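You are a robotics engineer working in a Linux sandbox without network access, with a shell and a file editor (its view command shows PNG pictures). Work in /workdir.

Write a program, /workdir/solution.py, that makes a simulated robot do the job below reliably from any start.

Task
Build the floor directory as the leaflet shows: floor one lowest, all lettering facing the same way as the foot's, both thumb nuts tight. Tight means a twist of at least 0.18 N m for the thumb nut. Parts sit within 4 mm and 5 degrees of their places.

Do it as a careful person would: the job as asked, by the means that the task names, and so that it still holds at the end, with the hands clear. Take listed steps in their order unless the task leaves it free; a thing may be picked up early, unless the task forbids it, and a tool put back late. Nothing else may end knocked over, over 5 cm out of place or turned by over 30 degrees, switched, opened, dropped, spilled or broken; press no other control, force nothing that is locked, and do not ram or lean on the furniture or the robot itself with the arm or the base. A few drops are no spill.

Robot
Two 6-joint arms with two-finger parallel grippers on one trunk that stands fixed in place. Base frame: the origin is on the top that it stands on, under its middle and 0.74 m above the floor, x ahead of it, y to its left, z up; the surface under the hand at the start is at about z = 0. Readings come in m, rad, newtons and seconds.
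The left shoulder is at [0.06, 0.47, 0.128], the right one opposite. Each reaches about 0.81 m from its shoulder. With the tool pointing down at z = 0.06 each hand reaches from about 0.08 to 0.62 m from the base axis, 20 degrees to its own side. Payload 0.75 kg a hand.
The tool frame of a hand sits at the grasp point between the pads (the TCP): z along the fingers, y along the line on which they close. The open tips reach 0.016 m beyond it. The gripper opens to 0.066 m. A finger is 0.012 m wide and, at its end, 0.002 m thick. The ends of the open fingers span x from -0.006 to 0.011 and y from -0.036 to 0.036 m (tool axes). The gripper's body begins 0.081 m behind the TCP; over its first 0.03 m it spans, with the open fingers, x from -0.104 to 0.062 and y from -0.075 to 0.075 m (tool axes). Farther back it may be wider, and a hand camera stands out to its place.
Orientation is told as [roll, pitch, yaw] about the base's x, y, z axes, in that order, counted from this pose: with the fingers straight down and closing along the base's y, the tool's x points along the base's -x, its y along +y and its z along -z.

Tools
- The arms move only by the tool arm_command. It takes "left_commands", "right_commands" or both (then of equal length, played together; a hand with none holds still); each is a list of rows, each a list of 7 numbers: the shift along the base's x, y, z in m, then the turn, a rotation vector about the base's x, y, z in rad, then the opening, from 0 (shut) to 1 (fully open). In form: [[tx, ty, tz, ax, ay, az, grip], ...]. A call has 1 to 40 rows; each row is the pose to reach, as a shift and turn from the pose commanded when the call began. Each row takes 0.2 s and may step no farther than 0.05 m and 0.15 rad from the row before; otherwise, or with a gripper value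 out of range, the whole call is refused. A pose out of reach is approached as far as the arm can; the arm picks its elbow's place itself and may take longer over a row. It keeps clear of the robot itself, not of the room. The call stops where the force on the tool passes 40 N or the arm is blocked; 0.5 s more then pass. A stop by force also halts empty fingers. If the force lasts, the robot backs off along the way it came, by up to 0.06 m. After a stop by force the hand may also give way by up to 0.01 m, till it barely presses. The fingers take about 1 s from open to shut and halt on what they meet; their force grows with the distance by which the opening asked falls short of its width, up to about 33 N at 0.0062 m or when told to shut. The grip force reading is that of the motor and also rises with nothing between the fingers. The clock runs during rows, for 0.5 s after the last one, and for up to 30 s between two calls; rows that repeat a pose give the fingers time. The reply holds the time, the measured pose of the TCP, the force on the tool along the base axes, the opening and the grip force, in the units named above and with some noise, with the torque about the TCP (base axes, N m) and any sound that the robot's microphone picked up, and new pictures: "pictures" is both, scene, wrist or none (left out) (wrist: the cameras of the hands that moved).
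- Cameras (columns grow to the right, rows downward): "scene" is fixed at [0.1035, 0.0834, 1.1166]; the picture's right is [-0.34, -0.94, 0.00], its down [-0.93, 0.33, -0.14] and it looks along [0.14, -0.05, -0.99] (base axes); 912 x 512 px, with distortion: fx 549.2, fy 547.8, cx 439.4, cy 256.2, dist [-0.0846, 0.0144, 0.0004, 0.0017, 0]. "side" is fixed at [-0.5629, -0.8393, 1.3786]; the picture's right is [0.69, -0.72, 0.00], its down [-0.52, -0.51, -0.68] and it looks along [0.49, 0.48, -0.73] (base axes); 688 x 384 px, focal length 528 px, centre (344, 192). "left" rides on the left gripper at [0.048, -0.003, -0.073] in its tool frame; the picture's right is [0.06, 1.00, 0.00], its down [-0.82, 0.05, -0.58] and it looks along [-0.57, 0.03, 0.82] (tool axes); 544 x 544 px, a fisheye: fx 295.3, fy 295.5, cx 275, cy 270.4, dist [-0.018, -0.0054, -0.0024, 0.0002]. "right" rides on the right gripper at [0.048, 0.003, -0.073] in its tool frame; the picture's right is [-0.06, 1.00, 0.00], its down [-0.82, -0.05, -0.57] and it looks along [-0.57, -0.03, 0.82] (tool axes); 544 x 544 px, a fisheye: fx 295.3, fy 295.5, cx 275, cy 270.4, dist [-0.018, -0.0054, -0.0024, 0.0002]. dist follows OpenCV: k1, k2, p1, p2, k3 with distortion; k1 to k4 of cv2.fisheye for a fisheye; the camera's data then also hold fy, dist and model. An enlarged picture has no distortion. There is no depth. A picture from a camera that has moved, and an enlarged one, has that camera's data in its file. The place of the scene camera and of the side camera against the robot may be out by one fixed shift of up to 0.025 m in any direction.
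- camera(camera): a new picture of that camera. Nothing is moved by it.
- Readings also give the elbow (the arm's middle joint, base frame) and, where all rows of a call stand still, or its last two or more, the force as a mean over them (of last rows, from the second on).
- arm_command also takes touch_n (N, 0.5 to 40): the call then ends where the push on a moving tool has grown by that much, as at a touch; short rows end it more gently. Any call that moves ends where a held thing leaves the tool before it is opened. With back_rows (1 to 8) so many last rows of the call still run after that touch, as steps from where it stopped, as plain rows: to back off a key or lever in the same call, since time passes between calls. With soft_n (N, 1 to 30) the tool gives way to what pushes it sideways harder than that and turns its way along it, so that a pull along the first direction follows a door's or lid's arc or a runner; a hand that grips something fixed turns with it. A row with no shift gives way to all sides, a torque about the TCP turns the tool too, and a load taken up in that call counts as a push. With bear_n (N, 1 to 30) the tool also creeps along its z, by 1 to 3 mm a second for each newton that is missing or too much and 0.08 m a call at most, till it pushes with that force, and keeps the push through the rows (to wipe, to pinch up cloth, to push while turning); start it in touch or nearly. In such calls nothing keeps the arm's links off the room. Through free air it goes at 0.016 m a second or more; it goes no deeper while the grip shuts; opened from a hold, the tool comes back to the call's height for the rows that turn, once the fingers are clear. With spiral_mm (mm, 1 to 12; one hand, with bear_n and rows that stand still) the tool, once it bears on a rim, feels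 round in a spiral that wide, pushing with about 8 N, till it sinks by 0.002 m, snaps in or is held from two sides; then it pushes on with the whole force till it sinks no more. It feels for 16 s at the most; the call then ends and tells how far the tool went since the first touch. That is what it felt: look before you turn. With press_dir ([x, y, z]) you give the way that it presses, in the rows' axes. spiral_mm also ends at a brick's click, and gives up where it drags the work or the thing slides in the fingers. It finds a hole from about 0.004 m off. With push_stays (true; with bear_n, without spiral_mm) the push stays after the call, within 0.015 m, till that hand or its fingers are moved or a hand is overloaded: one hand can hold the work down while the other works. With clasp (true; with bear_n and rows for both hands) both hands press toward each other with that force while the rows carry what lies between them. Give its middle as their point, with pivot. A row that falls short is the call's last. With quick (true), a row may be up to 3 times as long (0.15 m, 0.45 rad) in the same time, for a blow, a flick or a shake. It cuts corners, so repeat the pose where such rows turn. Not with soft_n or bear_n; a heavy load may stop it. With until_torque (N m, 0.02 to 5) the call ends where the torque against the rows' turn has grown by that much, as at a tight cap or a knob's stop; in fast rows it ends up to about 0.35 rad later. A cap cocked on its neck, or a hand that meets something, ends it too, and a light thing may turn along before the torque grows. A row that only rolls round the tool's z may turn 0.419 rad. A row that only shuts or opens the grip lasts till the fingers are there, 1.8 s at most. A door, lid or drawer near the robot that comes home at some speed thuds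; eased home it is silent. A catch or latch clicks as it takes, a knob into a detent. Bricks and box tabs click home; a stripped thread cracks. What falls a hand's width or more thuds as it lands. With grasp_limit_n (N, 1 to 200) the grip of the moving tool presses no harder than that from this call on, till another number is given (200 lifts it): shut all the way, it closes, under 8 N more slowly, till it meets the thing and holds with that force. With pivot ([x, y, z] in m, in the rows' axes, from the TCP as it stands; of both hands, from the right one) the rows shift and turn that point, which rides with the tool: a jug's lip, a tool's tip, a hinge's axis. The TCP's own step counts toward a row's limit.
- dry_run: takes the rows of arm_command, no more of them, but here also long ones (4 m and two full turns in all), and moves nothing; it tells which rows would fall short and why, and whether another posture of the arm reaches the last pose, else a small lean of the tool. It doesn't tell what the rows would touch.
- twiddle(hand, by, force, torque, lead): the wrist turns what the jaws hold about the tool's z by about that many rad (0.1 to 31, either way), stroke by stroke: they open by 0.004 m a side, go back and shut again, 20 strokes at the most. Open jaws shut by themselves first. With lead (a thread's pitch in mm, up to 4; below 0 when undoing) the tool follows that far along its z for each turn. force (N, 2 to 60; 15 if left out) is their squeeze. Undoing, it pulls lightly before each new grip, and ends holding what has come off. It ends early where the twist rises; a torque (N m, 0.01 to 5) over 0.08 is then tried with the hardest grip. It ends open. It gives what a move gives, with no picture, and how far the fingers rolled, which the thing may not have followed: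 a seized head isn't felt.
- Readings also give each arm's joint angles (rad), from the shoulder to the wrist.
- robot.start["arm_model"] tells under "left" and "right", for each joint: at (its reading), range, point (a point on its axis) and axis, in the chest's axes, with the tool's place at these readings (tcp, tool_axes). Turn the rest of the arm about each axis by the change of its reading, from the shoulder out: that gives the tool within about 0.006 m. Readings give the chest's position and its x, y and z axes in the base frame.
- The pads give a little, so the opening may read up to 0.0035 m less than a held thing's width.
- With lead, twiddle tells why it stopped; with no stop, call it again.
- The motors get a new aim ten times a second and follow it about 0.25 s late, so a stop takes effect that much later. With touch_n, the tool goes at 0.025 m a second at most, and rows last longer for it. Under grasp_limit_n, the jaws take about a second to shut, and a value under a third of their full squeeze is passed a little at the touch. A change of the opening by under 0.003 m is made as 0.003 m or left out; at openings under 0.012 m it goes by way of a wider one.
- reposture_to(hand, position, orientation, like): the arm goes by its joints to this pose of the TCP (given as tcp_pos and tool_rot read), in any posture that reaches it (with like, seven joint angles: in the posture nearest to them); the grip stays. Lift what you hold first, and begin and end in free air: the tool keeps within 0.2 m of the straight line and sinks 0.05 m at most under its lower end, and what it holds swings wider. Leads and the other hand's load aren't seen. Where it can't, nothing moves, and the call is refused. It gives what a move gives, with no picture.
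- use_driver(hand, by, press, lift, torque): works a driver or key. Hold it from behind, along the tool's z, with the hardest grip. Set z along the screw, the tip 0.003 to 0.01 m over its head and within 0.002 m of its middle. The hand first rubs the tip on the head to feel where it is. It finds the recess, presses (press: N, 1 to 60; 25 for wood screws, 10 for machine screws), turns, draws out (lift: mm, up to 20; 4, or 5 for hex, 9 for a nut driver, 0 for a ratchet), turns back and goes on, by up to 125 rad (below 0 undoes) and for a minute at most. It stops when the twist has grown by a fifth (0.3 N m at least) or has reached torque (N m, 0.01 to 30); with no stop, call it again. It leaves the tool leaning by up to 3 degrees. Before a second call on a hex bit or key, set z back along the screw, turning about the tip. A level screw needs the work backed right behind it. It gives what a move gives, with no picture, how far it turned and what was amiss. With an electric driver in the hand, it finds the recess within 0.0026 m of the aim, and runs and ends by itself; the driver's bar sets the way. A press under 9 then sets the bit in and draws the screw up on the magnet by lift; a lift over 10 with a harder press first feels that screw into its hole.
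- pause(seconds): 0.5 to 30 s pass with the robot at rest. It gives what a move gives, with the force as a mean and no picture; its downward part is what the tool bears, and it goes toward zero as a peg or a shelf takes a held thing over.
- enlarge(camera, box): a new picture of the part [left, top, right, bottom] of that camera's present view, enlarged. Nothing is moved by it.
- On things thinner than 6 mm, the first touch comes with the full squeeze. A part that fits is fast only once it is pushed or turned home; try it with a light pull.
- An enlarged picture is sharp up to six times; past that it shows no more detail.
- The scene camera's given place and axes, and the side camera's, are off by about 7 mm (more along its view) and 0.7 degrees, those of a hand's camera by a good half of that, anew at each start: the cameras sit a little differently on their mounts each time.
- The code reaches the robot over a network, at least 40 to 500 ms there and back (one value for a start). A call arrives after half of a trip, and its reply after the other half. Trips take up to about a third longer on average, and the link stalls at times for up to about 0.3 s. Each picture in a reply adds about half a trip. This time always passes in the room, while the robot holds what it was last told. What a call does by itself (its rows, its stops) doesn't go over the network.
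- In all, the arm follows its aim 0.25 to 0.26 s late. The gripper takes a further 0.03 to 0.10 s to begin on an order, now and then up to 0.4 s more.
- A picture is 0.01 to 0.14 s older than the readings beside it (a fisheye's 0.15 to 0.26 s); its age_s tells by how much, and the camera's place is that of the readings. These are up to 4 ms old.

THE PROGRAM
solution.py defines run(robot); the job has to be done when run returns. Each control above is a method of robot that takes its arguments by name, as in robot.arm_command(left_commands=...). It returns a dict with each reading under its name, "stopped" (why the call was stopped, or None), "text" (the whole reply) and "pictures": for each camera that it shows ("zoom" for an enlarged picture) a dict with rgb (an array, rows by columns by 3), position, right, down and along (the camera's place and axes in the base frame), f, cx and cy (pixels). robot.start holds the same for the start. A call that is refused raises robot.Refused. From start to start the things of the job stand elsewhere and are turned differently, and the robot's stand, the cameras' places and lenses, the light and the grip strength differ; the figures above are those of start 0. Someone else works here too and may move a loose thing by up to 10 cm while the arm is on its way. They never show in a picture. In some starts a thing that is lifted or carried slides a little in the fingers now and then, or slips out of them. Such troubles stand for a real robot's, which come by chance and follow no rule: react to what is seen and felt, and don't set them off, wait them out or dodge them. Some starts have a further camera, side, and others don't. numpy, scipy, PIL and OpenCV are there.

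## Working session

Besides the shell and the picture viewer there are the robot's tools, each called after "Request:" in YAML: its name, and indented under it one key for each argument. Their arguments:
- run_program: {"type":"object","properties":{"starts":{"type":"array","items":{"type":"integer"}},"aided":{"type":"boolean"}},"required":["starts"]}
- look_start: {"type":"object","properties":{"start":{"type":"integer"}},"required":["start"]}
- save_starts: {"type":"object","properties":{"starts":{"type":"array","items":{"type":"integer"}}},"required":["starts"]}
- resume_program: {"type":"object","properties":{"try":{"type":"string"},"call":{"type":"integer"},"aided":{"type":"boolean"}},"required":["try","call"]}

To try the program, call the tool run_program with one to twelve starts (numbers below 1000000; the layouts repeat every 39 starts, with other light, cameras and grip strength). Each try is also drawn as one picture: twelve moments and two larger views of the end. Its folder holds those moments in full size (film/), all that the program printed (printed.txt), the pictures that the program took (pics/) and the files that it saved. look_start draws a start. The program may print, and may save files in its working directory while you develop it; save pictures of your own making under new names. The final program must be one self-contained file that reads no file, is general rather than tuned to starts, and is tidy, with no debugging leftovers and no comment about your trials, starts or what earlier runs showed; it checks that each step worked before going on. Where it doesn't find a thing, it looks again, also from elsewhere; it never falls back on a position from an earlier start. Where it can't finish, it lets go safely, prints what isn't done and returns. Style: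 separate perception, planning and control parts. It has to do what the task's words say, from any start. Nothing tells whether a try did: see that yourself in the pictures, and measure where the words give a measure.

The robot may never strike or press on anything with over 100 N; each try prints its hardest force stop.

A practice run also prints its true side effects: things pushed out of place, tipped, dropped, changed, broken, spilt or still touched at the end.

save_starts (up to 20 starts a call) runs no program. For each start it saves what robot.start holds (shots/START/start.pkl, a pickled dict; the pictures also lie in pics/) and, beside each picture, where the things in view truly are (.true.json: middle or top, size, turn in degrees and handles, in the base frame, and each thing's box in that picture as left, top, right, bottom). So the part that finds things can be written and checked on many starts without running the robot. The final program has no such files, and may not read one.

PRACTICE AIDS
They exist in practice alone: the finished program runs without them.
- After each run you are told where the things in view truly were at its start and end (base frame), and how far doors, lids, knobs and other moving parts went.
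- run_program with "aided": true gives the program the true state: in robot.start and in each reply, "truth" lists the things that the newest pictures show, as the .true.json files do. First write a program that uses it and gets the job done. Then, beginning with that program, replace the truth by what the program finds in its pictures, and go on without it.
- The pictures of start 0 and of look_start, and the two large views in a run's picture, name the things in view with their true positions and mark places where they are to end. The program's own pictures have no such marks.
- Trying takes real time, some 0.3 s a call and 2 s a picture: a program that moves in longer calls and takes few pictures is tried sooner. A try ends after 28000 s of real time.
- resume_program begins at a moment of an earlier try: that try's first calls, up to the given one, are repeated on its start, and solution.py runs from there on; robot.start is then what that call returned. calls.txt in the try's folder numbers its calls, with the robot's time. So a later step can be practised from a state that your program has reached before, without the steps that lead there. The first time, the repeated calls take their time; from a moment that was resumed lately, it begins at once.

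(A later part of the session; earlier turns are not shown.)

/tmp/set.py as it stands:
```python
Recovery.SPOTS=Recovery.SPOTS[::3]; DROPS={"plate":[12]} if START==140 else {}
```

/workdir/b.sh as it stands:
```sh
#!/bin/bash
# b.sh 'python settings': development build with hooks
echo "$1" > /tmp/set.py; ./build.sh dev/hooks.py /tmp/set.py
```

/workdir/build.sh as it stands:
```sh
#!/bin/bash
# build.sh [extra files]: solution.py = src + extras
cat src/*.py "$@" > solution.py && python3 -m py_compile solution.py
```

```bash
cd /workdir; grep -v " fit " runs/032_start140/log.txt | grep -v "travel\|CHECKPOINT\| roll \| hold \|clues\|STOP arm_command\|slide\|measured\|hover\|worst\|TROUBLE.*twist\|TROUBLE.*torque" | cut -c1-200 | head -70
```

```text
1182 2192.0 RESUMED /workdir/runs/031_start140/ck_1182_2192.0.pkl 2192.0
1182 2192.0 STEP second nut
1182 2192.0 RECOVER ['second nut']
1188 2201.1   CATCHUP second nut False
1188 2201.1  LOSE second nut [465.  -88.6  23.2]
1189 2201.1  LOSE second nut [ 465.   -88.6 -500. ]
1191 2206.9   AXIS (array([514.4, -41.5,  17.1]), [-0.28, 0.15, -0.95], [2.06])
1197 2215.6   AXIS (array([515. , -42.2,  17.2]), [-0.27, 0.14, -0.95], [4.21])
1197 2215.6  TRACKED True second nut [511.3 -45.5  19.8] up [-1.0, -0.03, -0.0] yaw -45 [('thumb nut', [512.0, -42.0, 13.0], [27.0, 27.0, 18.0], -39.0)]
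1197 2215.6 RECOVERED
1197 2215.6 CLOSE_ON right second nut pad[ 0.   0.  10.5] z[0.56, 0.32, 0.77] x[0.7, 0.4, -0.6]
1205 2232.9  held pad[-0.9 -0.5  9. ] z[0.56, 0.32, 0.76] x[0.7, 0.4, -0.6] gap 25.0
1208 2239.7 CLOSE_ON left second nut pad[ 0.  0. 11.] z[-0.25, 0.43, -0.87] x[-0.4, 0.8, 0.5]
1215 2250.8  held pad[ 0.1 -0.2 10.5] z[-0.25, 0.43, -0.87] x[-0.4, 0.7, 0.5] gap 24.4
1224 2268.3 CLOSE_ON right second nut pad[-1.7  3.  11. ] z[0.0, 0.0, -1.0] x[-0.5, 0.9, 0.0]
1233 2287.5  held pad[-2.1  3.6  9.6] z[-0.0, 0.01, -1.0] x[-0.5, 0.9, 0.0] gap 24.0
1235 2289.6 BROUGHT ('right', (1, np.float64(1.5707963267948966)))
1236 2289.6   CATCHUP holder False
1245 2306.6   CATCHUP foot False
1245 2306.6   CATCHUP second post False
1251 2311.9  off [ 0.1 -0.2  0.5]
1256 2318.7   CATCHUP foot False
1256 2318.7   CATCHUP second post False
1373 2484.4 STEP plate
1373 2484.4 CLOSE_ON left plate pad[-5.7  0.  33. ] z[0.34, 0.0, -0.94] x[0.9, -0.0, 0.3]
1376 2493.2   CATCHUP rack False
1376 2493.2   CATCHUP rack False
1376 2493.2   CATCHUP plate True
1381 2501.2  held pad[-5.1  0.  32.6] z[0.34, 0.0, -0.94] x[0.9, 0.0, 0.3] gap 5.0
1383 2503.2 BROUGHT ('left', array([-1, -1,  0]))
1387 2512.4 DROP plate [419.3 239.3 237.3]
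1388 2513.4 TEXT heard: thud
1389 2514.8 RECOVER []
1390 2516.4  LOSE plate [415.4 184.5 264.5]
1397 2524.5  LOSE plate [ 415.4  184.5 -500. ]
1399 2530.7   AXIS (array([410.3, 234.3,  16.2]), [0.16, -0.97, -0.19], [1.96])
1405 2543.8   AXIS (array([411.9, 234.1,  11.5]), [-0.16, 0.97, 0.17], [3.96])
1405 2543.8   ink plate - - 466 6 - - 6 412
1405 2543.8  REORIENT plate
1405 2543.8  TRACKED True plate [423.2 238.2   9.3] up [-0.04, -1.0, -0.05] yaw -82 [('welcome plate', [421.0, 239.0, 8.0], [150.0, 6.0, 45.0], -81.0)]
1405 2543.8 RECOVERED
1405 2543.8 CLOSE_ON left plate pad[57.  -2.3 22.5] z[0.0, 1.0, 0.0] x[-1.0, 0.0, 0.0]
1412 2559.5  held pad[56.6 -1.8 22.5] z[0.01, 1.0, 0.0] x[-1.0, 0.0, 0.0] gap 44.0
1415 2567.7 CLOSE_ON right plate pad[-57.   0.  12.] z[0.0, 0.0, 1.0] x[1.0, 0.0, 0.0]
1423 2581.5  held pad[-56.8   0.   12.6] z[0.0, 0.0, 1.0] x[1.0, 0.0, -0.0] gap 5.0
1426 2589.4 CLOSE_ON left plate pad[11.4  0.  33. ] z[0.5, 0.0, -0.87] x[-0.9, 0.0, -0.5]
1433 2599.4  held pad[11.4  0.  32. ] z[0.5, 0.0, -0.87] x[-0.9, 0.0, -0.5] gap 5.0
1435 2601.8 BROUGHT ('left', array([-1, -1,  0]))
1441 2615.1   ink plate 260 5 - - 5 281 - -
1453 2632.2  off [-0.3  0.   2.3 -0.3  0.7 -0.5]
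1456 2636.1 STEP last look
1464 2662.5  FINAL rail [  0.3  -0.5 220.3] [  -0.3    0.7 -179.2]
1464 2662.5  FINAL first nut [-107.6   -1.7  230.8] [  0.6  -0.4 -30. ]
1464 2662.5  FINAL second nut [108.2   0.1 230.2] [ 0.3  0.1 90. ]
1464 2662.5  FINAL blue [ -0.1   0.1 140.1] [ 0.4 -0.   0.1]
1464 2662.5  FINAL orange [-0.2 -0.1 62.2] [-0.   0.   0.1]
1464 2662.5  FINAL green [ -0.    0.3 114.6] [0.1 0.  0. ]
1464 2662.5  FINAL grey [ -0.   -0.2 191.9] [0.5 0.  0.1]
1464 2662.5  FINAL red [ 0.1 -0.8 37.6] [ 0.3  0.3 -0.1]
1464 2662.5  FINAL purple [ -0.   -0.1 166. ] [-0.1 -0.   0. ]
1464 2662.5  FINAL yellow [-0.2  0.2 88.1] [ 0.2 -0.   0.1]
1464 2662.5  FINAL plate [  0.4  -0.5 230.5] [0.8 0.  0.7]
1464 2662.5  FINAL first post [-108.3    0.6    8.1] [ 0.2 -0.1 -0.4]
1464 2662.5  FINAL second post [108.    0.3   8.5] [  -0.1    0.1 -179.9]
1464 2662.5 END real 1494
```

```bash
cd /workdir && cp -r src src_bak_032 && ./b.sh 'QUIT=False'
```

```text
(no output)
```

Request:
run_program:
  starts: [108,111,113,195,196,198]

```text
start 108: the program ran to its end; ended at 1313 s after 850 calls; force stops 0; side effects: none; picture: runs/033_start108/film.png
truly, at the start (base frame, m): grooved post middle [0.145, -0.247, 0.123], turned 171.0 degrees; grooved post middle [0.134, -0.316, 0.123], turned -99.0 degrees; top rail middle [0.484, -0.409, 0.01], turned -90.0 degrees; floor slat middle [0.264, 0.195, 0.019], turned -70.0 degrees; floor slat middle [0.179, 0.164, 0.019], turned -70.0 degrees; floor slat middle [0.32, 0.215, 0.019], turned -70.0 degrees; floor slat middle [0.207, 0.174, 0.019], turned -70.0 degrees; floor slat middle [0.151, 0.154, 0.019], turned -70.0 degrees; floor slat middle [0.292, 0.205, 0.019], turned -70.0 degrees; floor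 slat middle [0.235, 0.184, 0.019], turned -70.0 degrees; welcome plate middle [0.348, 0.226, 0.029], turned -70.0 degrees; thumb nut middle [0.427, -0.108, 0.009], turned -131.0 degrees; thumb nut middle [0.412, -0.381, 0.009], turned -150.0 degrees; sign foot middle [0.33, -0.12, 0.018], turned -90.0 degrees; slat holder middle [0.25, 0.19, 0.007], turned -70.0 degrees; post holder middle [0.139, -0.282, 0.015], turned -99.0 degrees
truly, at the end (base frame, m): grooved post middle [0.329, -0.228, 0.125], turned 90.0 degrees; grooved post middle [0.329, -0.013, 0.125], turned -91.0 degrees; top rail middle [0.326, -0.12, 0.23], turned -90.0 degrees; floor slat middle [0.33, -0.12, 0.049], turned -90.0 degrees; floor slat middle [0.33, -0.12, 0.075], turned -90.0 degrees; floor slat middle [0.329, -0.12, 0.101], turned -90.0 degrees; floor slat middle [0.329, -0.12, 0.127], turned -90.0 degrees; floor slat middle [0.328, -0.12, 0.153], turned -90.0 degrees; floor slat middle [0.328, -0.12, 0.179], turned -90.0 degrees; floor slat middle [0.327, -0.12, 0.205], turned -90.0 degrees; welcome plate middle [0.326, -0.121, 0.252], turned -90.0 degrees; thumb nut middle [0.327, -0.227, 0.239], turned 85.0 degrees; thumb nut middle [0.327, -0.013, 0.239], turned 122.0 degrees
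; recover the second nut is not where it should be 628 + done ['last look'] 850 1312

start 111: the program ran to its end; ended at 1669 s after 826 calls; force stops 0; side effects: none; picture: runs/033_start111/film.png
truly, at the start (base frame, m): grooved post middle [0.232, -0.387, 0.123], turned -172.0 degrees; grooved post middle [0.243, -0.466, 0.123], turned -82.0 degrees; top rail middle [0.344, -0.413, 0.01], turned 102.0 degrees; floor slat middle [0.281, 0.234, 0.019], turned -76.0 degrees; floor slat middle [0.194, 0.212, 0.019], turned -76.0 degrees; floor slat middle [0.339, 0.249, 0.019], turned -76.0 degrees; floor slat middle [0.223, 0.219, 0.019], turned -76.0 degrees; floor slat middle [0.165, 0.204, 0.019], turned -76.0 degrees; floor slat middle [0.31, 0.241, 0.019], turned -76.0 degrees; floor slat middle [0.252, 0.226, 0.019], turned -76.0 degrees; welcome plate middle [0.368, 0.256, 0.029], turned -76.0 degrees; thumb nut middle [0.378, -0.001, 0.009], turned 110.0 degrees; thumb nut middle [0.423, -0.173, 0.009], turned 77.0 degrees; sign foot middle [0.28, -0.12, 0.018], turned -90.0 degrees; leaflet middle [0.568, -0.139, 0.133], turned -92.0 degrees; slat holder middle [0.266, 0.23, 0.007], turned -76.0 degrees
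truly, at the end (base frame, m): grooved post middle [0.28, -0.228, 0.125], turned 88.0 degrees; grooved post middle [0.28, -0.012, 0.125], turned -91.0 degrees; top rail middle [0.281, -0.12, 0.229], turned 90.0 degrees; floor slat middle [0.28, -0.119, 0.049], turned -90.0 degrees; floor slat middle [0.28, -0.12, 0.075], turned -90.0 degrees; floor slat middle [0.28, -0.12, 0.101], turned -90.0 degrees; floor slat middle [0.28, -0.12, 0.127], turned -90.0 degrees; floor slat middle [0.28, -0.12, 0.153], turned -90.0 degrees; floor slat middle [0.28, -0.12, 0.179], turned -90.0 degrees; floor slat middle [0.28, -0.12, 0.205], turned -90.0 degrees; welcome plate middle [0.281, -0.121, 0.252], turned -90.0 degrees; thumb nut middle [0.28, -0.012, 0.238], turned 145.0 degrees; thumb nut middle [0.28, -0.228, 0.238], turned 140.0 degrees; post holder middle [0.237, -0.422, 0.015], turned -82.0 degrees
done ['last look'] 826 1669

start 113: the program ran to its end; ended at 1617 s after 833 calls; force stops 0; side effects: none; picture: runs/033_start113/film.png
truly, at the start (base frame, m): grooved post middle [0.313, -0.319, 0.123], turned 180.0 degrees; grooved post middle [0.312, -0.389, 0.123], turned -90.0 degrees; top rail middle [0.46, -0.392, 0.01], turned -118.0 degrees; floor slat middle [0.242, 0.214, 0.019], turned -66.0 degrees; floor slat middle [0.16, 0.178, 0.019], turned -66.0 degrees; floor slat middle [0.297, 0.239, 0.019], turned -66.0 degrees; floor slat middle [0.187, 0.19, 0.019], turned -66.0 degrees; floor slat middle [0.132, 0.165, 0.019], turned -66.0 degrees; floor slat middle [0.269, 0.227, 0.019], turned -66.0 degrees; floor slat middle [0.214, 0.202, 0.019], turned -66.0 degrees; welcome plate middle [0.324, 0.251, 0.029], turned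 -66.0 degrees; thumb nut middle [0.122, -0.249, 0.009], turned -117.0 degrees; thumb nut middle [0.223, -0.416, 0.009], turned 137.0 degrees; sign foot middle [0.33, -0.12, 0.018], turned -90.0 degrees; slat holder middle [0.228, 0.208, 0.007], turned -66.0 degrees; post holder middle [0.313, -0.354, 0.015], turned -90.0 degrees
truly, at the end (base frame, m): grooved post middle [0.33, -0.228, 0.125], turned 90.0 degrees; grooved post middle [0.33, -0.012, 0.125], turned -91.0 degrees; top rail middle [0.329, -0.119, 0.229], turned 90.0 degrees; floor slat middle [0.33, -0.12, 0.049], turned -90.0 degrees; floor slat middle [0.33, -0.12, 0.075], turned -90.0 degrees; floor slat middle [0.33, -0.12, 0.101], turned -90.0 degrees; floor slat middle [0.33, -0.12, 0.127], turned -90.0 degrees; floor slat middle [0.33, -0.12, 0.153], turned -90.0 degrees; floor slat middle [0.33, -0.12, 0.179], turned -90.0 degrees; floor slat middle [0.33, -0.12, 0.205], turned -90.0 degrees; welcome plate middle [0.329, -0.12, 0.252], turned -90.0 degrees; thumb nut middle [0.33, -0.012, 0.238], turned -13.0 degrees; thumb nut middle [0.33, -0.228, 0.238], turned -127.0 degrees; post holder middle [0.312, -0.354, 0.015], turned -91.0 degrees
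done ['last look'] 833 1617

start 195: the program ran to its end; ended at 1217 s after 770 calls; force stops 0; side effects: none; picture: runs/033_start195/film.png
truly, at the start (base frame, m): grooved post middle [0.367, -0.211, 0.123], turned -166.0 degrees; grooved post middle [0.384, -0.279, 0.123], turned -76.0 degrees; top rail middle [0.224, -0.096, 0.01], turned -97.0 degrees; floor slat middle [0.334, 0.388, 0.019], turned -80.0 degrees; floor slat middle [0.246, 0.373, 0.019], turned -80.0 degrees; floor slat middle [0.394, 0.398, 0.019], turned -80.0 degrees; floor slat middle [0.275, 0.378, 0.019], turned -80.0 degrees; floor slat middle [0.216, 0.368, 0.019], turned -80.0 degrees; floor slat middle [0.364, 0.393, 0.019], turned -80.0 degrees; floor slat middle [0.305, 0.383, 0.019], turned -80.0 degrees; welcome plate middle [0.423, 0.403, 0.029], turned -80.0 degrees; thumb nut middle [0.5, -0.082, 0.009], turned -103.0 degrees; thumb nut middle [0.08, -0.247, 0.009], turned 61.0 degrees; slat holder middle [0.32, 0.385, 0.007], turned -80.0 degrees; post holder middle [0.376, -0.245, 0.015], turned -76.0 degrees
truly, at the end (base frame, m): grooved post middle [0.33, -0.078, 0.125], turned 90.0 degrees; grooved post middle [0.33, 0.138, 0.125], turned -91.0 degrees; top rail middle [0.33, 0.03, 0.23], turned -90.0 degrees; floor slat middle [0.33, 0.029, 0.049], turned -90.0 degrees; floor slat middle [0.33, 0.03, 0.075], turned -90.0 degrees; floor slat middle [0.33, 0.03, 0.101], turned -90.0 degrees; floor slat middle [0.33, 0.03, 0.127], turned -90.0 degrees; floor slat middle [0.33, 0.03, 0.153], turned -90.0 degrees; floor slat middle [0.33, 0.03, 0.179], turned -90.0 degrees; floor slat middle [0.33, 0.03, 0.205], turned -90.0 degrees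; welcome plate middle [0.33, 0.03, 0.252], turned -90.0 degrees; thumb nut middle [0.33, -0.078, 0.238], turned -124.0 degrees; thumb nut middle [0.33, 0.139, 0.238], turned -94.0 degrees; slat holder middle [0.32, 0.385, 0.007], turned -80.0 degrees; post holder middle [0.376, -0.245, 0.015], turned -76.0 degrees
; recover the rail is not where it should be 371 + retry rail; done ['last look'] 770 1217

start 196: the program ran to its end; ended at 1180 s after 727 calls; force stops 0; side effects: none; picture: runs/033_start196/film.png
truly, at the start (base frame, m): grooved post middle [0.272, -0.245, 0.123], turned -180.0 degrees; grooved post middle [0.273, -0.315, 0.123], turned -90.0 degrees; top rail middle [0.403, -0.215, 0.01], turned -106.0 degrees; floor slat middle [0.28, 0.288, 0.019], turned -79.0 degrees; floor slat middle [0.192, 0.27, 0.019], turned -79.0 degrees; floor slat middle [0.339, 0.3, 0.019], turned -79.0 degrees; floor slat middle [0.222, 0.276, 0.019], turned -79.0 degrees; floor slat middle [0.163, 0.264, 0.019], turned -79.0 degrees; floor slat middle [0.31, 0.294, 0.019], turned -79.0 degrees; floor slat middle [0.251, 0.282, 0.019], turned -79.0 degrees; welcome plate middle [0.369, 0.306, 0.029], turned -79.0 degrees; thumb nut middle [0.116, -0.229, 0.009], turned 51.0 degrees; thumb nut middle [0.352, -0.41, 0.009], turned -15.0 degrees; sign foot middle [0.28, -0.02, 0.018], turned -90.0 degrees; leaflet middle [0.579, -0.015, 0.133], turned -91.0 degrees; post holder middle [0.272, -0.28, 0.015], turned -90.0 degrees
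truly, at the end (base frame, m): grooved post middle [0.28, -0.128, 0.125], turned 89.0 degrees; grooved post middle [0.28, 0.088, 0.125], turned -92.0 degrees; top rail middle [0.28, -0.019, 0.229], turned 90.0 degrees; floor slat middle [0.28, -0.02, 0.049], turned -90.0 degrees; floor slat middle [0.28, -0.02, 0.075], turned -90.0 degrees; floor slat middle [0.28, -0.02, 0.101], turned -90.0 degrees; floor slat middle [0.28, -0.02, 0.127], turned -90.0 degrees; floor slat middle [0.28, -0.019, 0.153], turned -90.0 degrees; floor slat middle [0.28, -0.019, 0.179], turned -90.0 degrees; floor slat middle [0.28, -0.019, 0.205], turned -90.0 degrees; welcome plate middle [0.28, -0.02, 0.252], turned -89.0 degrees; thumb nut middle [0.28, -0.128, 0.238], turned -38.0 degrees; thumb nut middle [0.28, 0.088, 0.238], turned 170.0 degrees; post holder middle [0.272, -0.28, 0.015], turned -90.0 degrees; slat holder middle [0.263, 0.284, 0.007], turned -78.0 degrees
; recover no free way for the left arm 79 done ['last look'] 727 1180

start 198: the program ran to its end; ended at 1519 s after 831 calls; force stops 0; side effects: none; picture: runs/033_start198/film.png
truly, at the start (base frame, m): grooved post middle [0.232, -0.296, 0.123], turned -141.0 degrees; grooved post middle [0.276, -0.35, 0.123], turned -51.0 degrees; top rail middle [0.412, -0.36, 0.01], turned -76.0 degrees; floor slat middle [0.365, 0.224, 0.019], turned -96.0 degrees; floor slat middle [0.276, 0.235, 0.019], turned -96.0 degrees; floor slat middle [0.425, 0.218, 0.019], turned -96.0 degrees; floor slat middle [0.306, 0.231, 0.019], turned -96.0 degrees; floor slat middle [0.246, 0.238, 0.019], turned -96.0 degrees; floor slat middle [0.395, 0.221, 0.019], turned -96.0 degrees; floor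 slat middle [0.336, 0.228, 0.019], turned -96.0 degrees; welcome plate middle [0.455, 0.214, 0.029], turned -96.0 degrees; thumb nut middle [0.334, -0.443, 0.009], turned 15.0 degrees; thumb nut middle [0.441, -0.19, 0.009], turned -162.0 degrees; sign foot middle [0.33, -0.07, 0.018], turned -90.0 degrees; slat holder middle [0.351, 0.226, 0.007], turned -96.0 degrees; leaflet middle [0.619, -0.101, 0.133], turned -91.0 degrees
truly, at the end (base frame, m): grooved post middle [0.33, -0.178, 0.125], turned 89.0 degrees; grooved post middle [0.33, 0.038, 0.125], turned -91.0 degrees; top rail middle [0.328, -0.071, 0.23], turned 90.0 degrees; floor slat middle [0.33, -0.069, 0.049], turned -90.0 degrees; floor slat middle [0.33, -0.07, 0.075], turned -90.0 degrees; floor slat middle [0.33, -0.07, 0.101], turned -90.0 degrees; floor slat middle [0.329, -0.069, 0.127], turned -90.0 degrees; floor slat middle [0.329, -0.07, 0.153], turned -90.0 degrees; floor slat middle [0.329, -0.069, 0.179], turned -90.0 degrees; floor slat middle [0.329, -0.069, 0.205], turned -90.0 degrees; welcome plate middle [0.329, -0.071, 0.252], turned -90.0 degrees; thumb nut middle [0.329, 0.038, 0.238], turned 142.0 degrees; thumb nut middle [0.329, -0.178, 0.238], turned 104.0 degrees; post holder middle [0.254, -0.323, 0.015], turned -51.0 degrees
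retry blue; retry rail; retry rail; done ['last look'] 831 1519
```

```bash
cd /workdir; for s in 108 111 113 195 196 198; do echo == $s; grep "FINAL \(rail\|plate\|first post\|second post\|grey\)" runs/033_start$s/log.txt | cut -c18-100; done; grep -v " fit " runs/033_start108/log.txt | grep -v "travel\|CHECKPOINT\| roll \|clues\|STOP arm_command\|worst\|TROUBLE.*twist\|TROUBLE.*torque" | awk '/STEP rail/{p=1} p' | cut -c1-170 | head -120
```

```text
== 108
L grey [  0.1   0.2 192. ] [-0.  -0.  -0.1]
L plate [  0.1  -0.6 230.4] [ 0.9 -0.  -0. ]
L rail [ -0.3  -0.4 220. ] [ 0.2  0.1 -0.1]
L first post [108.4   0.3   8.2] [  0.1  -0.  179.4]
L second post [-108.4   -0.     7.9] [-0.2 -0.1  0. ]
== 111
L grey [  0.2   0.6 192.1] [ 0.5  0.1 -0.1]
L plate [  0.8   1.7 229.8] [ 0.7 -0.   0.1]
L rail [  0.    1.3 219.8] [-0.5 -0.  -0. ]
L first post [108.1   0.2   8.3] [  0.2   0.2 179.3]
L second post [-108.2    0.4    8.5] [-0.1 -0.   0.4]
== 113
L grey [ -0.1   0.4 192.3] [ 0.3 -0.   0. ]
L plate [  0.6   0.4 229.9] [ 1.2 -0.  -0.1]
L rail [ -0.2   0.  219.8] [ -0.   -0.2 179.9]
L first post [108.2   0.1   8.2] [  0.    0.3 179.8]
L second post [-108.1    0.3    8.5] [-0.1 -0.1 -0.2]
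== 195
L grey [ -0.9   0.7 192. ] [-0.3 -0.1  0.3]
L plate [ -0.9   1.3 229.5] [ 1.6 -0.1  0.5]
L rail [ -0.7   1.2 219.5] [   0.1    0.5 -179.5]
L first post [107.6   0.1   8.5] [  -0.1   -0.3 -179.8]
L second post [-108.    -0.1    7.9] [-0.  -0.5  0.6]
== 196
L rail [  0.1   1.  219.8] [  -0.1   -0.9 -179.6]
L grey [ -0.6   1.7 192. ] [-0.1  0.1 -0.2]
L plate [  1.1   1.4 229.8] [0.5 0.1 0.5]
L first post [108.1  -0.2   7.9] [  0.2   0.7 179.8]
L second post [-108.3    0.2    8.2] [-0.2 -0.1  0. ]
== 198
L grey [  0.1  -0.4 192.2] [0.  0.  0.1]
L plate [ -0.1  -0.3 229.8] [ 0.  -0.   0.2]
L rail [  0.1  -0.1 219.7] [   0.     0.5 -179.9]
L first post [108.2   0.2   8.3] [  0.1  -0.1 179.4]
L second post [-108.3    0.2    8.2] [ 0.1 -0.1 -0.3]
 456  743.9 STEP rail
 456  743.9 CLOSE_ON right rail pad[0. 0. 7.] z[-0.34, 0.0, -0.94] x[0.9, 0.0, -0.3]
 464  757.9  held pad[-0.4  0.   7.1] z[-0.34, 0.0, -0.94] x[0.9, 0.0, -0.3] gap 25.2
 466  759.9 BROUGHT ('right', 0)
 471  765.7  measured [ -0.1  -0.2 264.9] [-0.3 -0.4 -0. ] sd [1.  0.7 0.4 8.1 3.1 3.2] pad[-0.2  0.   6.9] z[-0.35, -0.01, -0.94] x[0.9, -0.0, -0.3]
 474  770.5  hover True [ 0.6  0.7  1.3  0.6 -0.2  1.1] F [-3.  -3.3 -6.2]
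 476  770.5  measured [  1.1   0.5 250.7] [ 0.   0.  -0.4] sd [0.7 0.7 0.4 6.4 2.4 3. ] pad[-0.4  0.   6.8] z[-0.35, -0.01, -0.94] x[0.9, -0.0, -0.3]
 477  772.5  hover True [0.1 0.3 0.2 0.1 0.1 0.1] F [6.6 6.2 5.1]
 478  774.1  slide [-0.6  0.6 -1.1] [ 0.1 -0.1  0.2] F [9.2 9.3 4.9]
 480  774.1  measured [ -0.7  -0.5 229.2] [-2.7  0.1  0.4] sd [0.7 0.7 0.4 9.  2.6 3.2] pad[0.3 0.4 6.4] z[-0.34, 0.03, -0.94] x[0.9, 0.0, -0.3]
 480  774.1  off [-0.7 -1.4 -0.5 -0.7  0.3 -1. ]
 481  776.4  slide [-0.4 -0.2  1.5] [-0.   0.2 -0.1] F [9.2 9.4 5.5]
 483  776.4  measured [  0.3   0.5 220.5] [ 1.8 -0.  -0.6] sd [0.6 0.7 0.4 9.3 2.7 3.2] pad[-0.3  0.2  6.5] z[-0.35, 0.0, -0.94] x[0.9, 0.0, -0.3]
 483  776.4  off [ 0.3  1.5  1.4  0.3 -0.6  1.5]
 486  779.4 STEP first nut
 486  779.4 CLOSE_ON right first nut pad[ 0.  0. 11.] z[0.25, -0.43, -0.87] x[0.4, -0.8, 0.5]
 493  794.6  held pad[ 0.4 -0.7  9.5] z[0.25, -0.43, -0.87] x[0.4, -0.7, 0.5] gap 24.4
 502  809.8 CLOSE_ON right first nut pad[-0.  -3.5 11. ] z[0.0, 0.0, -1.0] x[-0.0, -1.0, -0.0]
 509  819.1  held pad[-0.  -3.9  9.4] z[-0.0, -0.0, -1.0] x[-0.0, -1.0, 0.0] gap 25.8
 511  821.1 BROUGHT ('right', (1, np.float64(2.617993877991494)))
 517  831.4  measured [107.4  -0.1 255.7] [ -0.2   0.6 149.9] sd [ 0.4  0.6  0.4 12.2 10.8 13. ] pad[ 0.  -3.7  9.3] z[0.0, -0.01, -1.0] x[-0.0, -1.0, 0.0]
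 518  833.3  hover True [-0.2 -0.2  0. ] F [8.8 8.3 7.6]
 520  833.3  measured [108.2  -0.2 248.1] [ -0.5   0.  150. ] sd [ 0.4  0.5  0.3 10.4  8.8 13. ] pad[ 0.  -3.6  9.2] z[0.0, -0.01, -1.0] x[-0.0, -1.0, 0.0]
 523  838.1  hover True [ 0.  -0.  -0.5] F [7.7 9.1 7.1]
 524  839.5  slide [-0.1  0.2  0.7] [0.2 0.1 0.1] F [9.7 8.4 6.5]
 526  839.5  measured [108.7   0.  235.9] [ -0.4   0.1 150. ] sd [ 0.4  0.6  0.3 12.4 11.  21.7] pad[ 0.1 -3.5  9.2] z[0.01, -0.01, -1.0] x[-0.0, -1.0, 0.0]
 526  839.5  off [0.7 0.  0.9]
 531  843.1  measured [108.1  -0.2 235.3] [ -0.1   0.1 150. ] sd [0.4 0.5 0.2 5.5 5.4 6.3] None
 533  846.5  hold [ 1.  -0.1 11.1] height 5.7 tilt 0.7 force 12 [ 328.9 -229.6  245.1]
 541  856.8  measured [108.1  -0.4 234.6] [ -0.2   0.1 150. ] sd [0.4 0.5 0.2 5.8 5.5 7.2] None
 543  860.4  hold [ 0.   0.3 10.2] height 5.0 tilt 0.7 force 12 [ 329.6 -228.4  243.6]
 551  870.4  measured [107.3  -0.  233.9] [ -0.2  -0.1 150. ] sd [0.4 0.5 0.2 6.  5.6 8. ] None
 553  873.7  hold [ 1.2 -0.1 12.8] height 4.3 tilt 1.0 force 12 [ 329.  -227.8  245.5]
 561  884.2  measured [107.1   0.1 233.3] [ -0.3  -0.2 150. ] sd [0.4 0.5 0.2 6.1 5.6 8.7] None
 563  887.7  hold [ 0.   0.3 11.1] height 3.6 tilt 0.7 force 12 [ 330.2 -227.2  243.3]
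 571  897.7  measured [107.    0.2 232.6] [ -0.3  -0.4 150. ] sd [0.4 0.5 0.2 6.1 5.7 9.4] None
 573  901.0  hold [ 0.9  0.4 12.3] height 2.9 tilt 0.8 force 12 [ 329.6 -227.2  243.8]
 581  911.2  measured [107.3  -0.4 231.9] [ -0.4  -0.3 150. ] sd [ 0.4  0.5  0.2  6.1  5.6 10. ] None
 583  914.8  hold [0.3 0.2 9.2] height 2.2 tilt 0.6 force 12 [ 329.  -227.4  240. ]
 591  925.9  measured [107.3  -0.3 231.1] [ -0.5  -0.2 150. ] sd [ 0.4  0.5  0.2  6.1  5.8 10.6] None
 593  929.3  hold [ 0.9 -0.5 12.4] height 1.4 tilt 0.9 force 12 [ 328.7 -228.4  242.4]
 602  942.0  measured [107.6   0.3 230.4] [ -0.4  -0.2 150. ] sd [ 0.4  0.5  0.2  6.2  5.8 11.2] None
 604  945.4  hold [ 1.5  0.6 10. ] height 0.6 tilt 0.6 force 12 [ 328.7 -226.8  239.4]
 612  966.0  measured [107.4  -0.  229.6] [ -0.5  -0.1 150. ] sd [ 0.4  0.5  0.2  6.2  5.9 11.7] None
 615  970.5  hold [ 1.  -0.3 12.1] height -0.2 tilt 0.8 force 200 [ 328.5 -228.1  240.7]
 616  972.1 TEXT stopped in row 3 (right hand): the torque grew by the amount asked; the commanded pose is now the measured one
 628  981.4 STEP second nut
 628  981.4 TROUBLE the second nut is not where it should be ['_run_module_as_main', '_run_code', '<module>', 'run', 'work', 'persist', 'fit']
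 628  981.4 RECOVER ['second nut']
 637  997.9  LOSE second nut [ 402.5 -390.  -500. ]
 639 1001.9   AXIS (array([ 412.5, -381.4,   12. ]), [-0.93, -0.07, 0.37], [2.1])
 645 1011.3   AXIS (array([ 411.3, -381.8,   16. ]), [-0.38, -0.51, -0.78], [4.17])
 645 1011.3  TRACKED True second nut [ 412.3 -382.2   12.7] up [0.01, -0.02, 1.0] yaw -1 []
 645 1011.3 RECOVERED
 645 1011.3 CLOSE_ON right second nut pad[ 1.7 -2.9 10.1] z[-0.13, 0.22, -0.97] x[0.5, -0.8, -0.3]
 652 1023.9  held pad[ 1.9 -3.2  8.5] z[-0.13, 0.22, -0.97] x[0.5, -0.8, -0.3] gap 25.8
 654 1025.9 BROUGHT ('right', (-1, np.float64(0.5235987755982988)))
 659 1035.4  measured [-107.7   -2.4  256.4] [-0.1 -0.2 30.2] sd [ 0.5  0.6  0.3 12.2 12.2 13.5] pad[ 2.  -3.2  9.3] z[-0.13, 0.21, -0.97] x[0.5, -0.8, -0.2]
 660 1037.3  hover True [-0.4 -0.7 -1.2] F [11.7 20.  10.9]
 662 1037.3  measured [-107.9   -0.8  246.6] [-0.5 -0.2 30.1] sd [ 0.4  0.5  0.3  9.7 10.1 13.4] pad[ 2.1 -3.4  9.6] z[-0.13, 0.22, -0.97] x[0.5, -0.8, -0.2]
 663 1039.4  hover True [ 0.5 -0.1 -0.9] F [10.7 19.2  9.9]
 664 1040.8  slide [0.5 0.1 0.6] [ 0.1  0.1 -0.1] F [ 9.6 19.9 10.7]
 666 1040.8  measured [-107.3   -0.6  236.2] [-0.5  0.2 30. ] sd [ 0.5  0.5  0.3 11.4 11.3 22.3] pad[ 2.2 -3.5  9.8] z[-0.12, 0.22, -0.97] x[0.5, -0.8, -0.3]
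 666 1040.8  off [ 0.7 -0.6  1.2]
 670 1045.2   CATCHUP foot False
 670 1045.2   CATCHUP rail False
 671 1045.2  measured [-108.    -0.7  235.7] [-0.  0. 30.] sd [0.5 0.4 0.2 5.5 5.5 6.3] None
 676 1053.0  hold [ 0.9  0.6 11. ] height 5.8 tilt 14.7 force 12 [330.3 -10.5 245.7]
 684 1063.3  measured [-107.8   -0.6  235.2] [-0.   0.1 30. ] sd [0.4 0.4 0.2 5.8 5.7 7.2] None
 687 1068.0  hold [ 1.4 -0.2 11.6] height 5.2 tilt 14.6 force 12 [329.8 -12.  245.5]
 695 1078.4  measured [-107.4   -0.5  234.5] [-0.1  0.2 30. ] sd [0.4 0.4 0.2 5.8 5.8 8. ] None
 697 1081.8  hold [0.9 0.2 8.8] height 4.6 tilt 14.4 force 12 [330.5 -12.  242.3]
 705 1092.3  measured [-107.3   -0.2  233.9] [-0.1  0.3 30. ] sd [0.4 0.4 0.2 5.8 5.8 8.7] None
 712 1102.8  hold [1.3 0.1 7.8] height 3.9 tilt 13.9 force 12 [330.6 -11.8 240.6]
 720 1113.9  measured [-108.1   -0.2  233.2] [-0.1  0.3 30. ] sd [0.4 0.4 0.2 6.  5.9 9.4] None
 722 1117.4  hold [ 0.5 -0.6 12.2] height 3.2 tilt 14.6 force 12 [331.2 -11.7 244.1]
 729 1128.1   CATCHUP foot False
 729 1128.1   CATCHUP second post False
 730 1128.1  measured [-107.6   -0.3  232.5] [-0.1  0.4 30. ] sd [ 0.4  0.4  0.2  5.9  5.9 10. ] None
 733 1133.7  hold [ 0.3 -0.3 13. ] height 2.4 tilt 14.7 force 12 [331.1 -12.8 244.2]
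 741 1144.3  measured [-108.    -0.3  231.8] [-0.1  0.4 30. ] sd [ 0.4  0.4  0.2  5.9  5.9 10.6] None
 746 1152.0  hold [ 2.5 -0.7 11.1] height 1.7 tilt 14.4 force 12 [329.3 -12.9 241.2]
 754 1162.8  measured [-108.    -0.2  231.1] [-0.1  0.4 30. ] sd [ 0.4  0.4  0.2  5.9  5.9 11.2] None
 756 1166.2  hold [ 1.3  0.1 10.3] height 1.0 tilt 14.7 force 12 [330.3 -11.8 240.1]
 765 1188.8  measured [-107.8   -0.1  230.4] [-0.2  0.3 30. ] sd [ 0.4  0.4  0.2  6.   6.  11.7] None
 772 1199.2  hold [ 0.4  0.3 12.9] height 0.3 tilt 14.7 force 12 [330.8 -12.  242.1]
 773 1200.5 TEXT stopped in row 3 (right hand): the torque grew by the amount asked; the commanded pose is now the measured one
 778 1204.7   CATCHUP foot True
 779 1204.7   CATCHUP foot True
 779 1204.7  measured [-107.6   -0.1  230.4] [-0.2  0.4 30. ] sd [ 0.4  0.4  0.2  5.8  5.9 12.2] None
 785 1213.8  hold [ 0.7  0.3 12.8] height 0.2 tilt 14.8 force 200 [330.  -11.3 241.9]
 786 1214.8 TEXT stopped in row 2 (right hand): the torque grew by the amount asked; the commanded pose is now the measured one
 810 1234.1 STEP plate
 810 1234.1 CLOSE_ON left plate pad[-11.4   0.   33. ] z[0.67, 0.0, -0.74] x[0.7, -0.0, 0.7]
 819 1250.9  held pad[-10.3   0.   33.7] z[0.67, 0.0, -0.74] x[0.7, 0.0, 0.7] gap 5.0
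 821 1252.9 BROUGHT ('left', array([-1, -1,  0]))
 822 1252.9   CATCHUP foot False
 828 1267.6  measured [  2.2   3.7 263.4] [19.1 -3.5  0.8] sd [ 1.   0.6  0.5 13.7  5.5  3.1] pad[-9.6  0.1 32.4] z[0.67, 0.01, -0.74] x[0.7, -0.0, 0.7]
 828 1267.6   ink plate - 14 - - 7 269 - -
 830 1271.0  hover True [ 0.2 -1.2  0.4  0.1 -1.   0.8] F [-3.   3.  -6.7]
 832 1271.0  measured [  2.6   0.1 248.2] [20.2 -3.1  0.1] sd [ 0.7  0.5  0.4 11.6  3.7  2.4] pad[-10.    0.2  32.8] z[0.67, 0.02, -0.74] x[0.7, -0.0, 0.7]
 833 1272.9  slide [ 0.3 -1.9 -1.8] [ 0.4  0.2 -0.4] F [  7.5 -16.1   8.2]
 834 1274.3  slide [1.6 0.9 0.6] [ 0.3 -0.6  0.2] F [ 11.7 -20.5   5.8]
 835 1280.1  slide [ 0.5 -1.7  1.2] [ 0.1 -0.   0.4] F [-10.7  15.6  -9.2]
 836 1281.5  slide [-0.9 -2.5  1.6] [ 0.2 -0.1 -0. ] F [-10.4  16.3  -6.7]
 837 1282.7  slide [ 0.5 -2.5  3.3] [ 0.4 -0.5 -0.2] F [-3.2  4.   1.6]
 839 1282.7  measured [  0.3  -1.5 229.8] [ 0.1 -0.3 -0.3] sd [ 0.8  1.1  0.6 23.8 10.7  2.8] pad[-9.9  0.4 32.6] z[0.67, 0.02, -0.74] x[0.7, -0.0, 0.7]
 839 1282.7  off [ 0.3 -1.1  0.5  0.3 -1.9  1.2]
 842 1286.0 STEP last look
 849 1308.3   CATCHUP foot False
 849 1308.3   CATCHUP second nut False
 850 1312.5  FINAL blue [  0.    0.1 140. ] [ 0.5  0.  -0.1]
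 850 1312.5  FINAL orange [-0.2 -0.1 61.9] [ 0.7 -0.  -0.1]
 850 1312.5  FINAL green [ -0.    0.3 114.2] [ 0.6 -0.1 -0. ]
 850 1312.5  FINAL grey [  0.1   0.2 192. ] [-0.  -0.  -0.1]
 850 1312.5  FINAL red [-0.3  0.1 36.3] [ 0.2 -0.  -0.1]
 850 1312.5  FINAL purple [  0.1   0.1 165.9] [ 0.4 -0.1 -0.1]
 850 1312.5  FINAL yellow [-0.1  0.2 88.2] [ 0.1 -0.1 -0. ]
 850 1312.5  FINAL plate [  0.1  -0.6 230.4] [ 0.9 -0.  -0. ]
 850 1312.5  FINAL rail [ -0.3  -0.4 220. ] [ 0.2  0.1 -0.1]
```

```bash
cd /workdir; sed -n 1,200p src/m_fitter.py
```

```text
# ======================================================================================================
# Control: carrying out the matings
# ======================================================================================================

class Fitter:
    """One hand takes its load through a mating while the other one's camera watches. Each kind of mating tells
    what there is to watch (outlook), what the load is aimed at (targets), and makes attempts to get it in."""

    def __init__(self, crew, mating):
        self.crew, self.world, self.mating, self.thing, self.foot = crew, crew.world, mating, mating.thing, mating.foot
        self.hand, self.variant = self.fetch()
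        self.arm, self.watcher = crew.arms[self.hand], other_hand(self.hand)
        self.start, self.seat = mating.path(self.variant)[0], mating.seat(self.variant)
        self.sights, self.distance, self.wish = self.outlook()

    def fetch(self):
        return self.crew.bring(self.thing, self.mating)

    def work(self):
        self.crew.survey.follow_moves(self.crew.eyes.picture("scene"))
        self.crew.go(self.hand, self.tool_for(self.start))
        self.post_watcher()
        for _ in range(5):
            self.thing.loosen(SLIDE)
            self.measure()
            if self.thing.shape in LETTERING and self.crew.survey.orient(self.crew.views[self.watcher], self.thing):
                raise Trouble(f"the {self.thing.name} is held the wrong way round")
            with contextlib.suppress(Stopped, Lost):
                if self.attempt() and self.is_in():
                    break
            self.withdraw()
        else:
            raise Trouble(f"the {self.thing.name} does not go into its place")
        self.release()
        if self.crew.look(self.watcher, [self.foot, self.thing])[1] is False:
            raise Lost(self.thing)

    def tool_for(self, pose):
        return self.mating.anchor(self.variant) @ pose @ inverse(self.thing.local)

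    def place(self):
        """The load's pose in the foot's frame."""
        return inverse(self.mating.anchor(self.variant)) @ self.thing.pose

    def postures(self):
        tools = self.mating.tools(self.variant, self.crew.held(self.hand))
        return [q for q in (posture(self.hand, tool) for tool in tools) if q is not None]

    def watch(self, wish):
        return self.crew.watch(self.watcher, apply(self.foot.pose, self.sights), self.distance, wish, self.postures())

    def post_watcher(self):
        if not self.watch(self.wish):
            self.crew.park(self.watcher, ask=False)
            self.watcher = "scene"

    def measure(self):
        """Both cameras find the load and what it is aimed at. The hand sees a board edge-on, so there it comes second."""
        box = np.vstack([apply(self.foot.pose, boxes(self.sights, 0.03)), self.thing.pose[:3, 3]])
        looks = [(self.hand, None), (self.watcher, box)][::-1 if self.thing.shape in BOARDS else 1]
        found = np.array([self.crew.look(camera, self.targets() + [self.thing], points) for camera, points in looks], bool)
        if not found[:, :-1].any():
            raise Lost(self.foot)
        if not found[:, -1].any():
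            raise Lost(self.thing)

    def pin_down(self, points, limit):
        """Measure, and once more from the side if that leaves a point of the load in doubt along one line."""
        self.measure()
        doubt = max((self.world.belief.worst(self.thing, self.target_near(point), point) for point in points), key=norm)
        if norm(doubt) > limit and self.watcher in HANDS:
            front = self.world.limbs[self.watcher].joints
            if self.watch(lambda ray: 0.3 * self.wish(ray) + 10 * (ray @ unit(doubt)) ** 2):
                self.measure()
                self.crew.travel(self.watcher, front, ask=False)

    def target_near(self, point):
        return min(self.targets(), key=lambda target: norm((target.pose[:3, 3] - apply(self.thing.pose, point))[:2]))

    def hover(self, pose, points, across=0.001, height=0.002):
        """Come to rest in free air with these points of the load in their places."""
        return self.arm.settle(self.tool_for(pose), apply(self.thing.local, points), across, height)

    def slide(self, *poses, pace=0.12):
        """Move in touch with the work; gives by how much the load stays above the last pose."""
        self.arm.line(*[self.tool_for(pose) for pose in poses], pace=pace, free=False, rest=1)
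        return self.place()[2, 3] - poses[-1][2, 3]

    def press(self, pose):
        """Slide to a pose, and aim lower if the arm's friction keeps the load above it."""
        high = self.slide(pose)
        if high > 0.0015:
            self.slide(raised(pose, -min(high, 0.004)))
        return self.place()[2, 3] - pose[2, 3]

    def off(self, pose, points):
        """Look, after a touch that may have turned the load in the fingers, how far its points lie from a pose's."""
        self.thing.loosen(spread(1.2, (2, 3, 1)))
        self.measure()
        return apply(self.place(), points) - apply(pose, points)

    def is_in(self):
        place = inverse(self.mating.anchor(self.variant)) @ self.foot.pose @ self.mating.entered(self.variant)
        return (np.abs(self.off(place, self.ENDS)) < self.TOLERANCE).all()

    def withdraw(self):
        self.slide(raised(self.place(), max(self.start[2, 3] - self.place()[2, 3], 0.002)), pace=0.25)
        self.arm.regain_aim()
        self.thing.loosen(spread(1.2, (2, 3, 1)))
        if not self.crew.grips(self.hand):
            raise Lost(self.thing)
        self.arm.line(self.tool_for(self.start))

    def release(self):
        self.thing.attach(self.foot, self.mating.entered(self.variant), self.PLAY)
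        self.crew.let_go(self.hand, self.crew.widths[self.hand], self.mating.retreat(self.arm.tool.pose))


class PostFitter(Fitter):
    PLAY, ENDS, TOLERANCE = spread((0.4, 0.4, 0.3), (0.3, 0.3, 1)), [0.02 * EZ], (0.004, 0.004, 0.007)

    def outlook(self):
        return boxes([(self.seat[0, 3], 0, FOOT_TOP + 0.006)], (0.0125, 0.0125, 0.005)), 0.2, dipping(35)

    def targets(self):
        return [self.foot]

    def attempt(self):
        stage, lean, inset = functools.partial(self.mating.stage, self.variant), self.mating.LEAN, self.mating.INSET
        corner = [POST_HALF * self.variant[1]]
        self.hover(stage(lean, inset, -0.005), corner, 0.002)
        self.pin_down(corner, 0.0012)
        self.hover(stage(lean, inset, 0.0015), corner, 0.0025, 0.001)
        self.press(stage(lean, 0.001, 0.004))
        self.press(stage(lean, -0.006, 0.0075))
        for share, depth in ((0.7, 0.009), (0.35, 0.012), (0, 0.016)):
            if self.press(stage(share * lean, -0.008, depth)) > 0.006:
                return False
        self.slide(stage(0, -0.002, 0.021))
        return self.press(raised(self.seat, -0.001)) < 0.004


class SlatFitter(Fitter):
    PLAY, ENDS, TOLERANCE = spread((0.8, 0.5, 0.5), (1, 0.2, 0.2)), along_x((-SLAT_HALF, SLAT_HALF), 0, 0), (0.005, 0.005, 0.01)

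    def outlook(self):
        sights = boxes(along_x((-0.095, 0.095), 0, POST_TOP + 0.02), (0.002, 0.012, 0.015))
        return sights, 0.22, looking(self.foot.pose[:3, 1] - 0.5 * EZ)

    def targets(self):
        return self.mating.posts()

    def attempt(self):
        stage, roll, inset = functools.partial(self.mating.stage, self.variant), self.mating.ROLL, self.mating.INSET
        ends, entered = self.ENDS, shift(z=POST_TOP - 0.014)
        self.hover(stage(roll, inset, -0.026), ends)
        self.pin_down(ends, 0.0013)
        self.hover(stage(roll, inset, -0.003), ends, 0.0008)
        self.press(stage(roll, inset, 0.003))
        if self.press(stage(roll, -0.002, 0.0045)) > 0.0045:
            return False
        self.slide(stage(0.6 * roll, -0.003, 0.007))
        self.slide(stage(0.25 * roll, -0.003, 0.01), entered)
        if (np.abs(self.off(entered, ends)) > (0.005, 0.004, 0.007)).any():
            return False
        self.slide(raised(self.seat, 0.004), pace=0.3)
        return self.press(raised(self.seat, -0.001)) < 0.005


class RailFitter(Fitter):
    PLAY, ENDS, TOLERANCE = spread((0.8, 0.8, 0.3), (0.5, 0.2, 0.3)), along_x((-SOCKET_X, SOCKET_X), 0, 0), (0.004, 0.004, 0.006)

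    def outlook(self):
        sights = boxes(along_x((-SOCKET_X, SOCKET_X), 0, POST_TOP + 0.015), (0.012, 0.012, 0.01))
        return sights, 0.22, looking(self.foot.pose[:3, 1] - 0.4 * EZ)

    def targets(self):
        return self.mating.posts()

    def attempt(self):
        holes, entered = self.ENDS, raised(self.seat, 0.011)
        self.hover(raised(self.seat, 0.03), holes)
        self.pin_down(holes, 0.001)
        self.hover(raised(self.seat, 0.024), holes, 0.0008, 0.0012)
        self.press(entered)
        if (np.abs(self.off(entered, holes)) > (0.004, 0.004, 0.006)).any():
            return False
        return self.press(raised(self.seat, -0.001)) < 0.004


class NutFitter(Fitter):
    """Slips a nut over its stud, and screws it down with strokes of the wrist until the twist has risen."""

    GRIP, OPEN, LIGHT, TIGHT, ROLLS = np.array([0.0008, 0, 0.012]), 0.038, 12, 0.29, np.linspace(-2.5, 2.5, 21)
    PLAY, ENDS, TOLERANCE = spread((1, 1, 0.3), 0.3), [np.zeros(3)], (0.004, 0.004, 0.003)

    def outlook(self):
        return boxes([self.seat[:3, 3] + 0.018 * EZ], (0.006, 0.006, 0.012)), 0.17, dipping(15)

    def targets(self):
```

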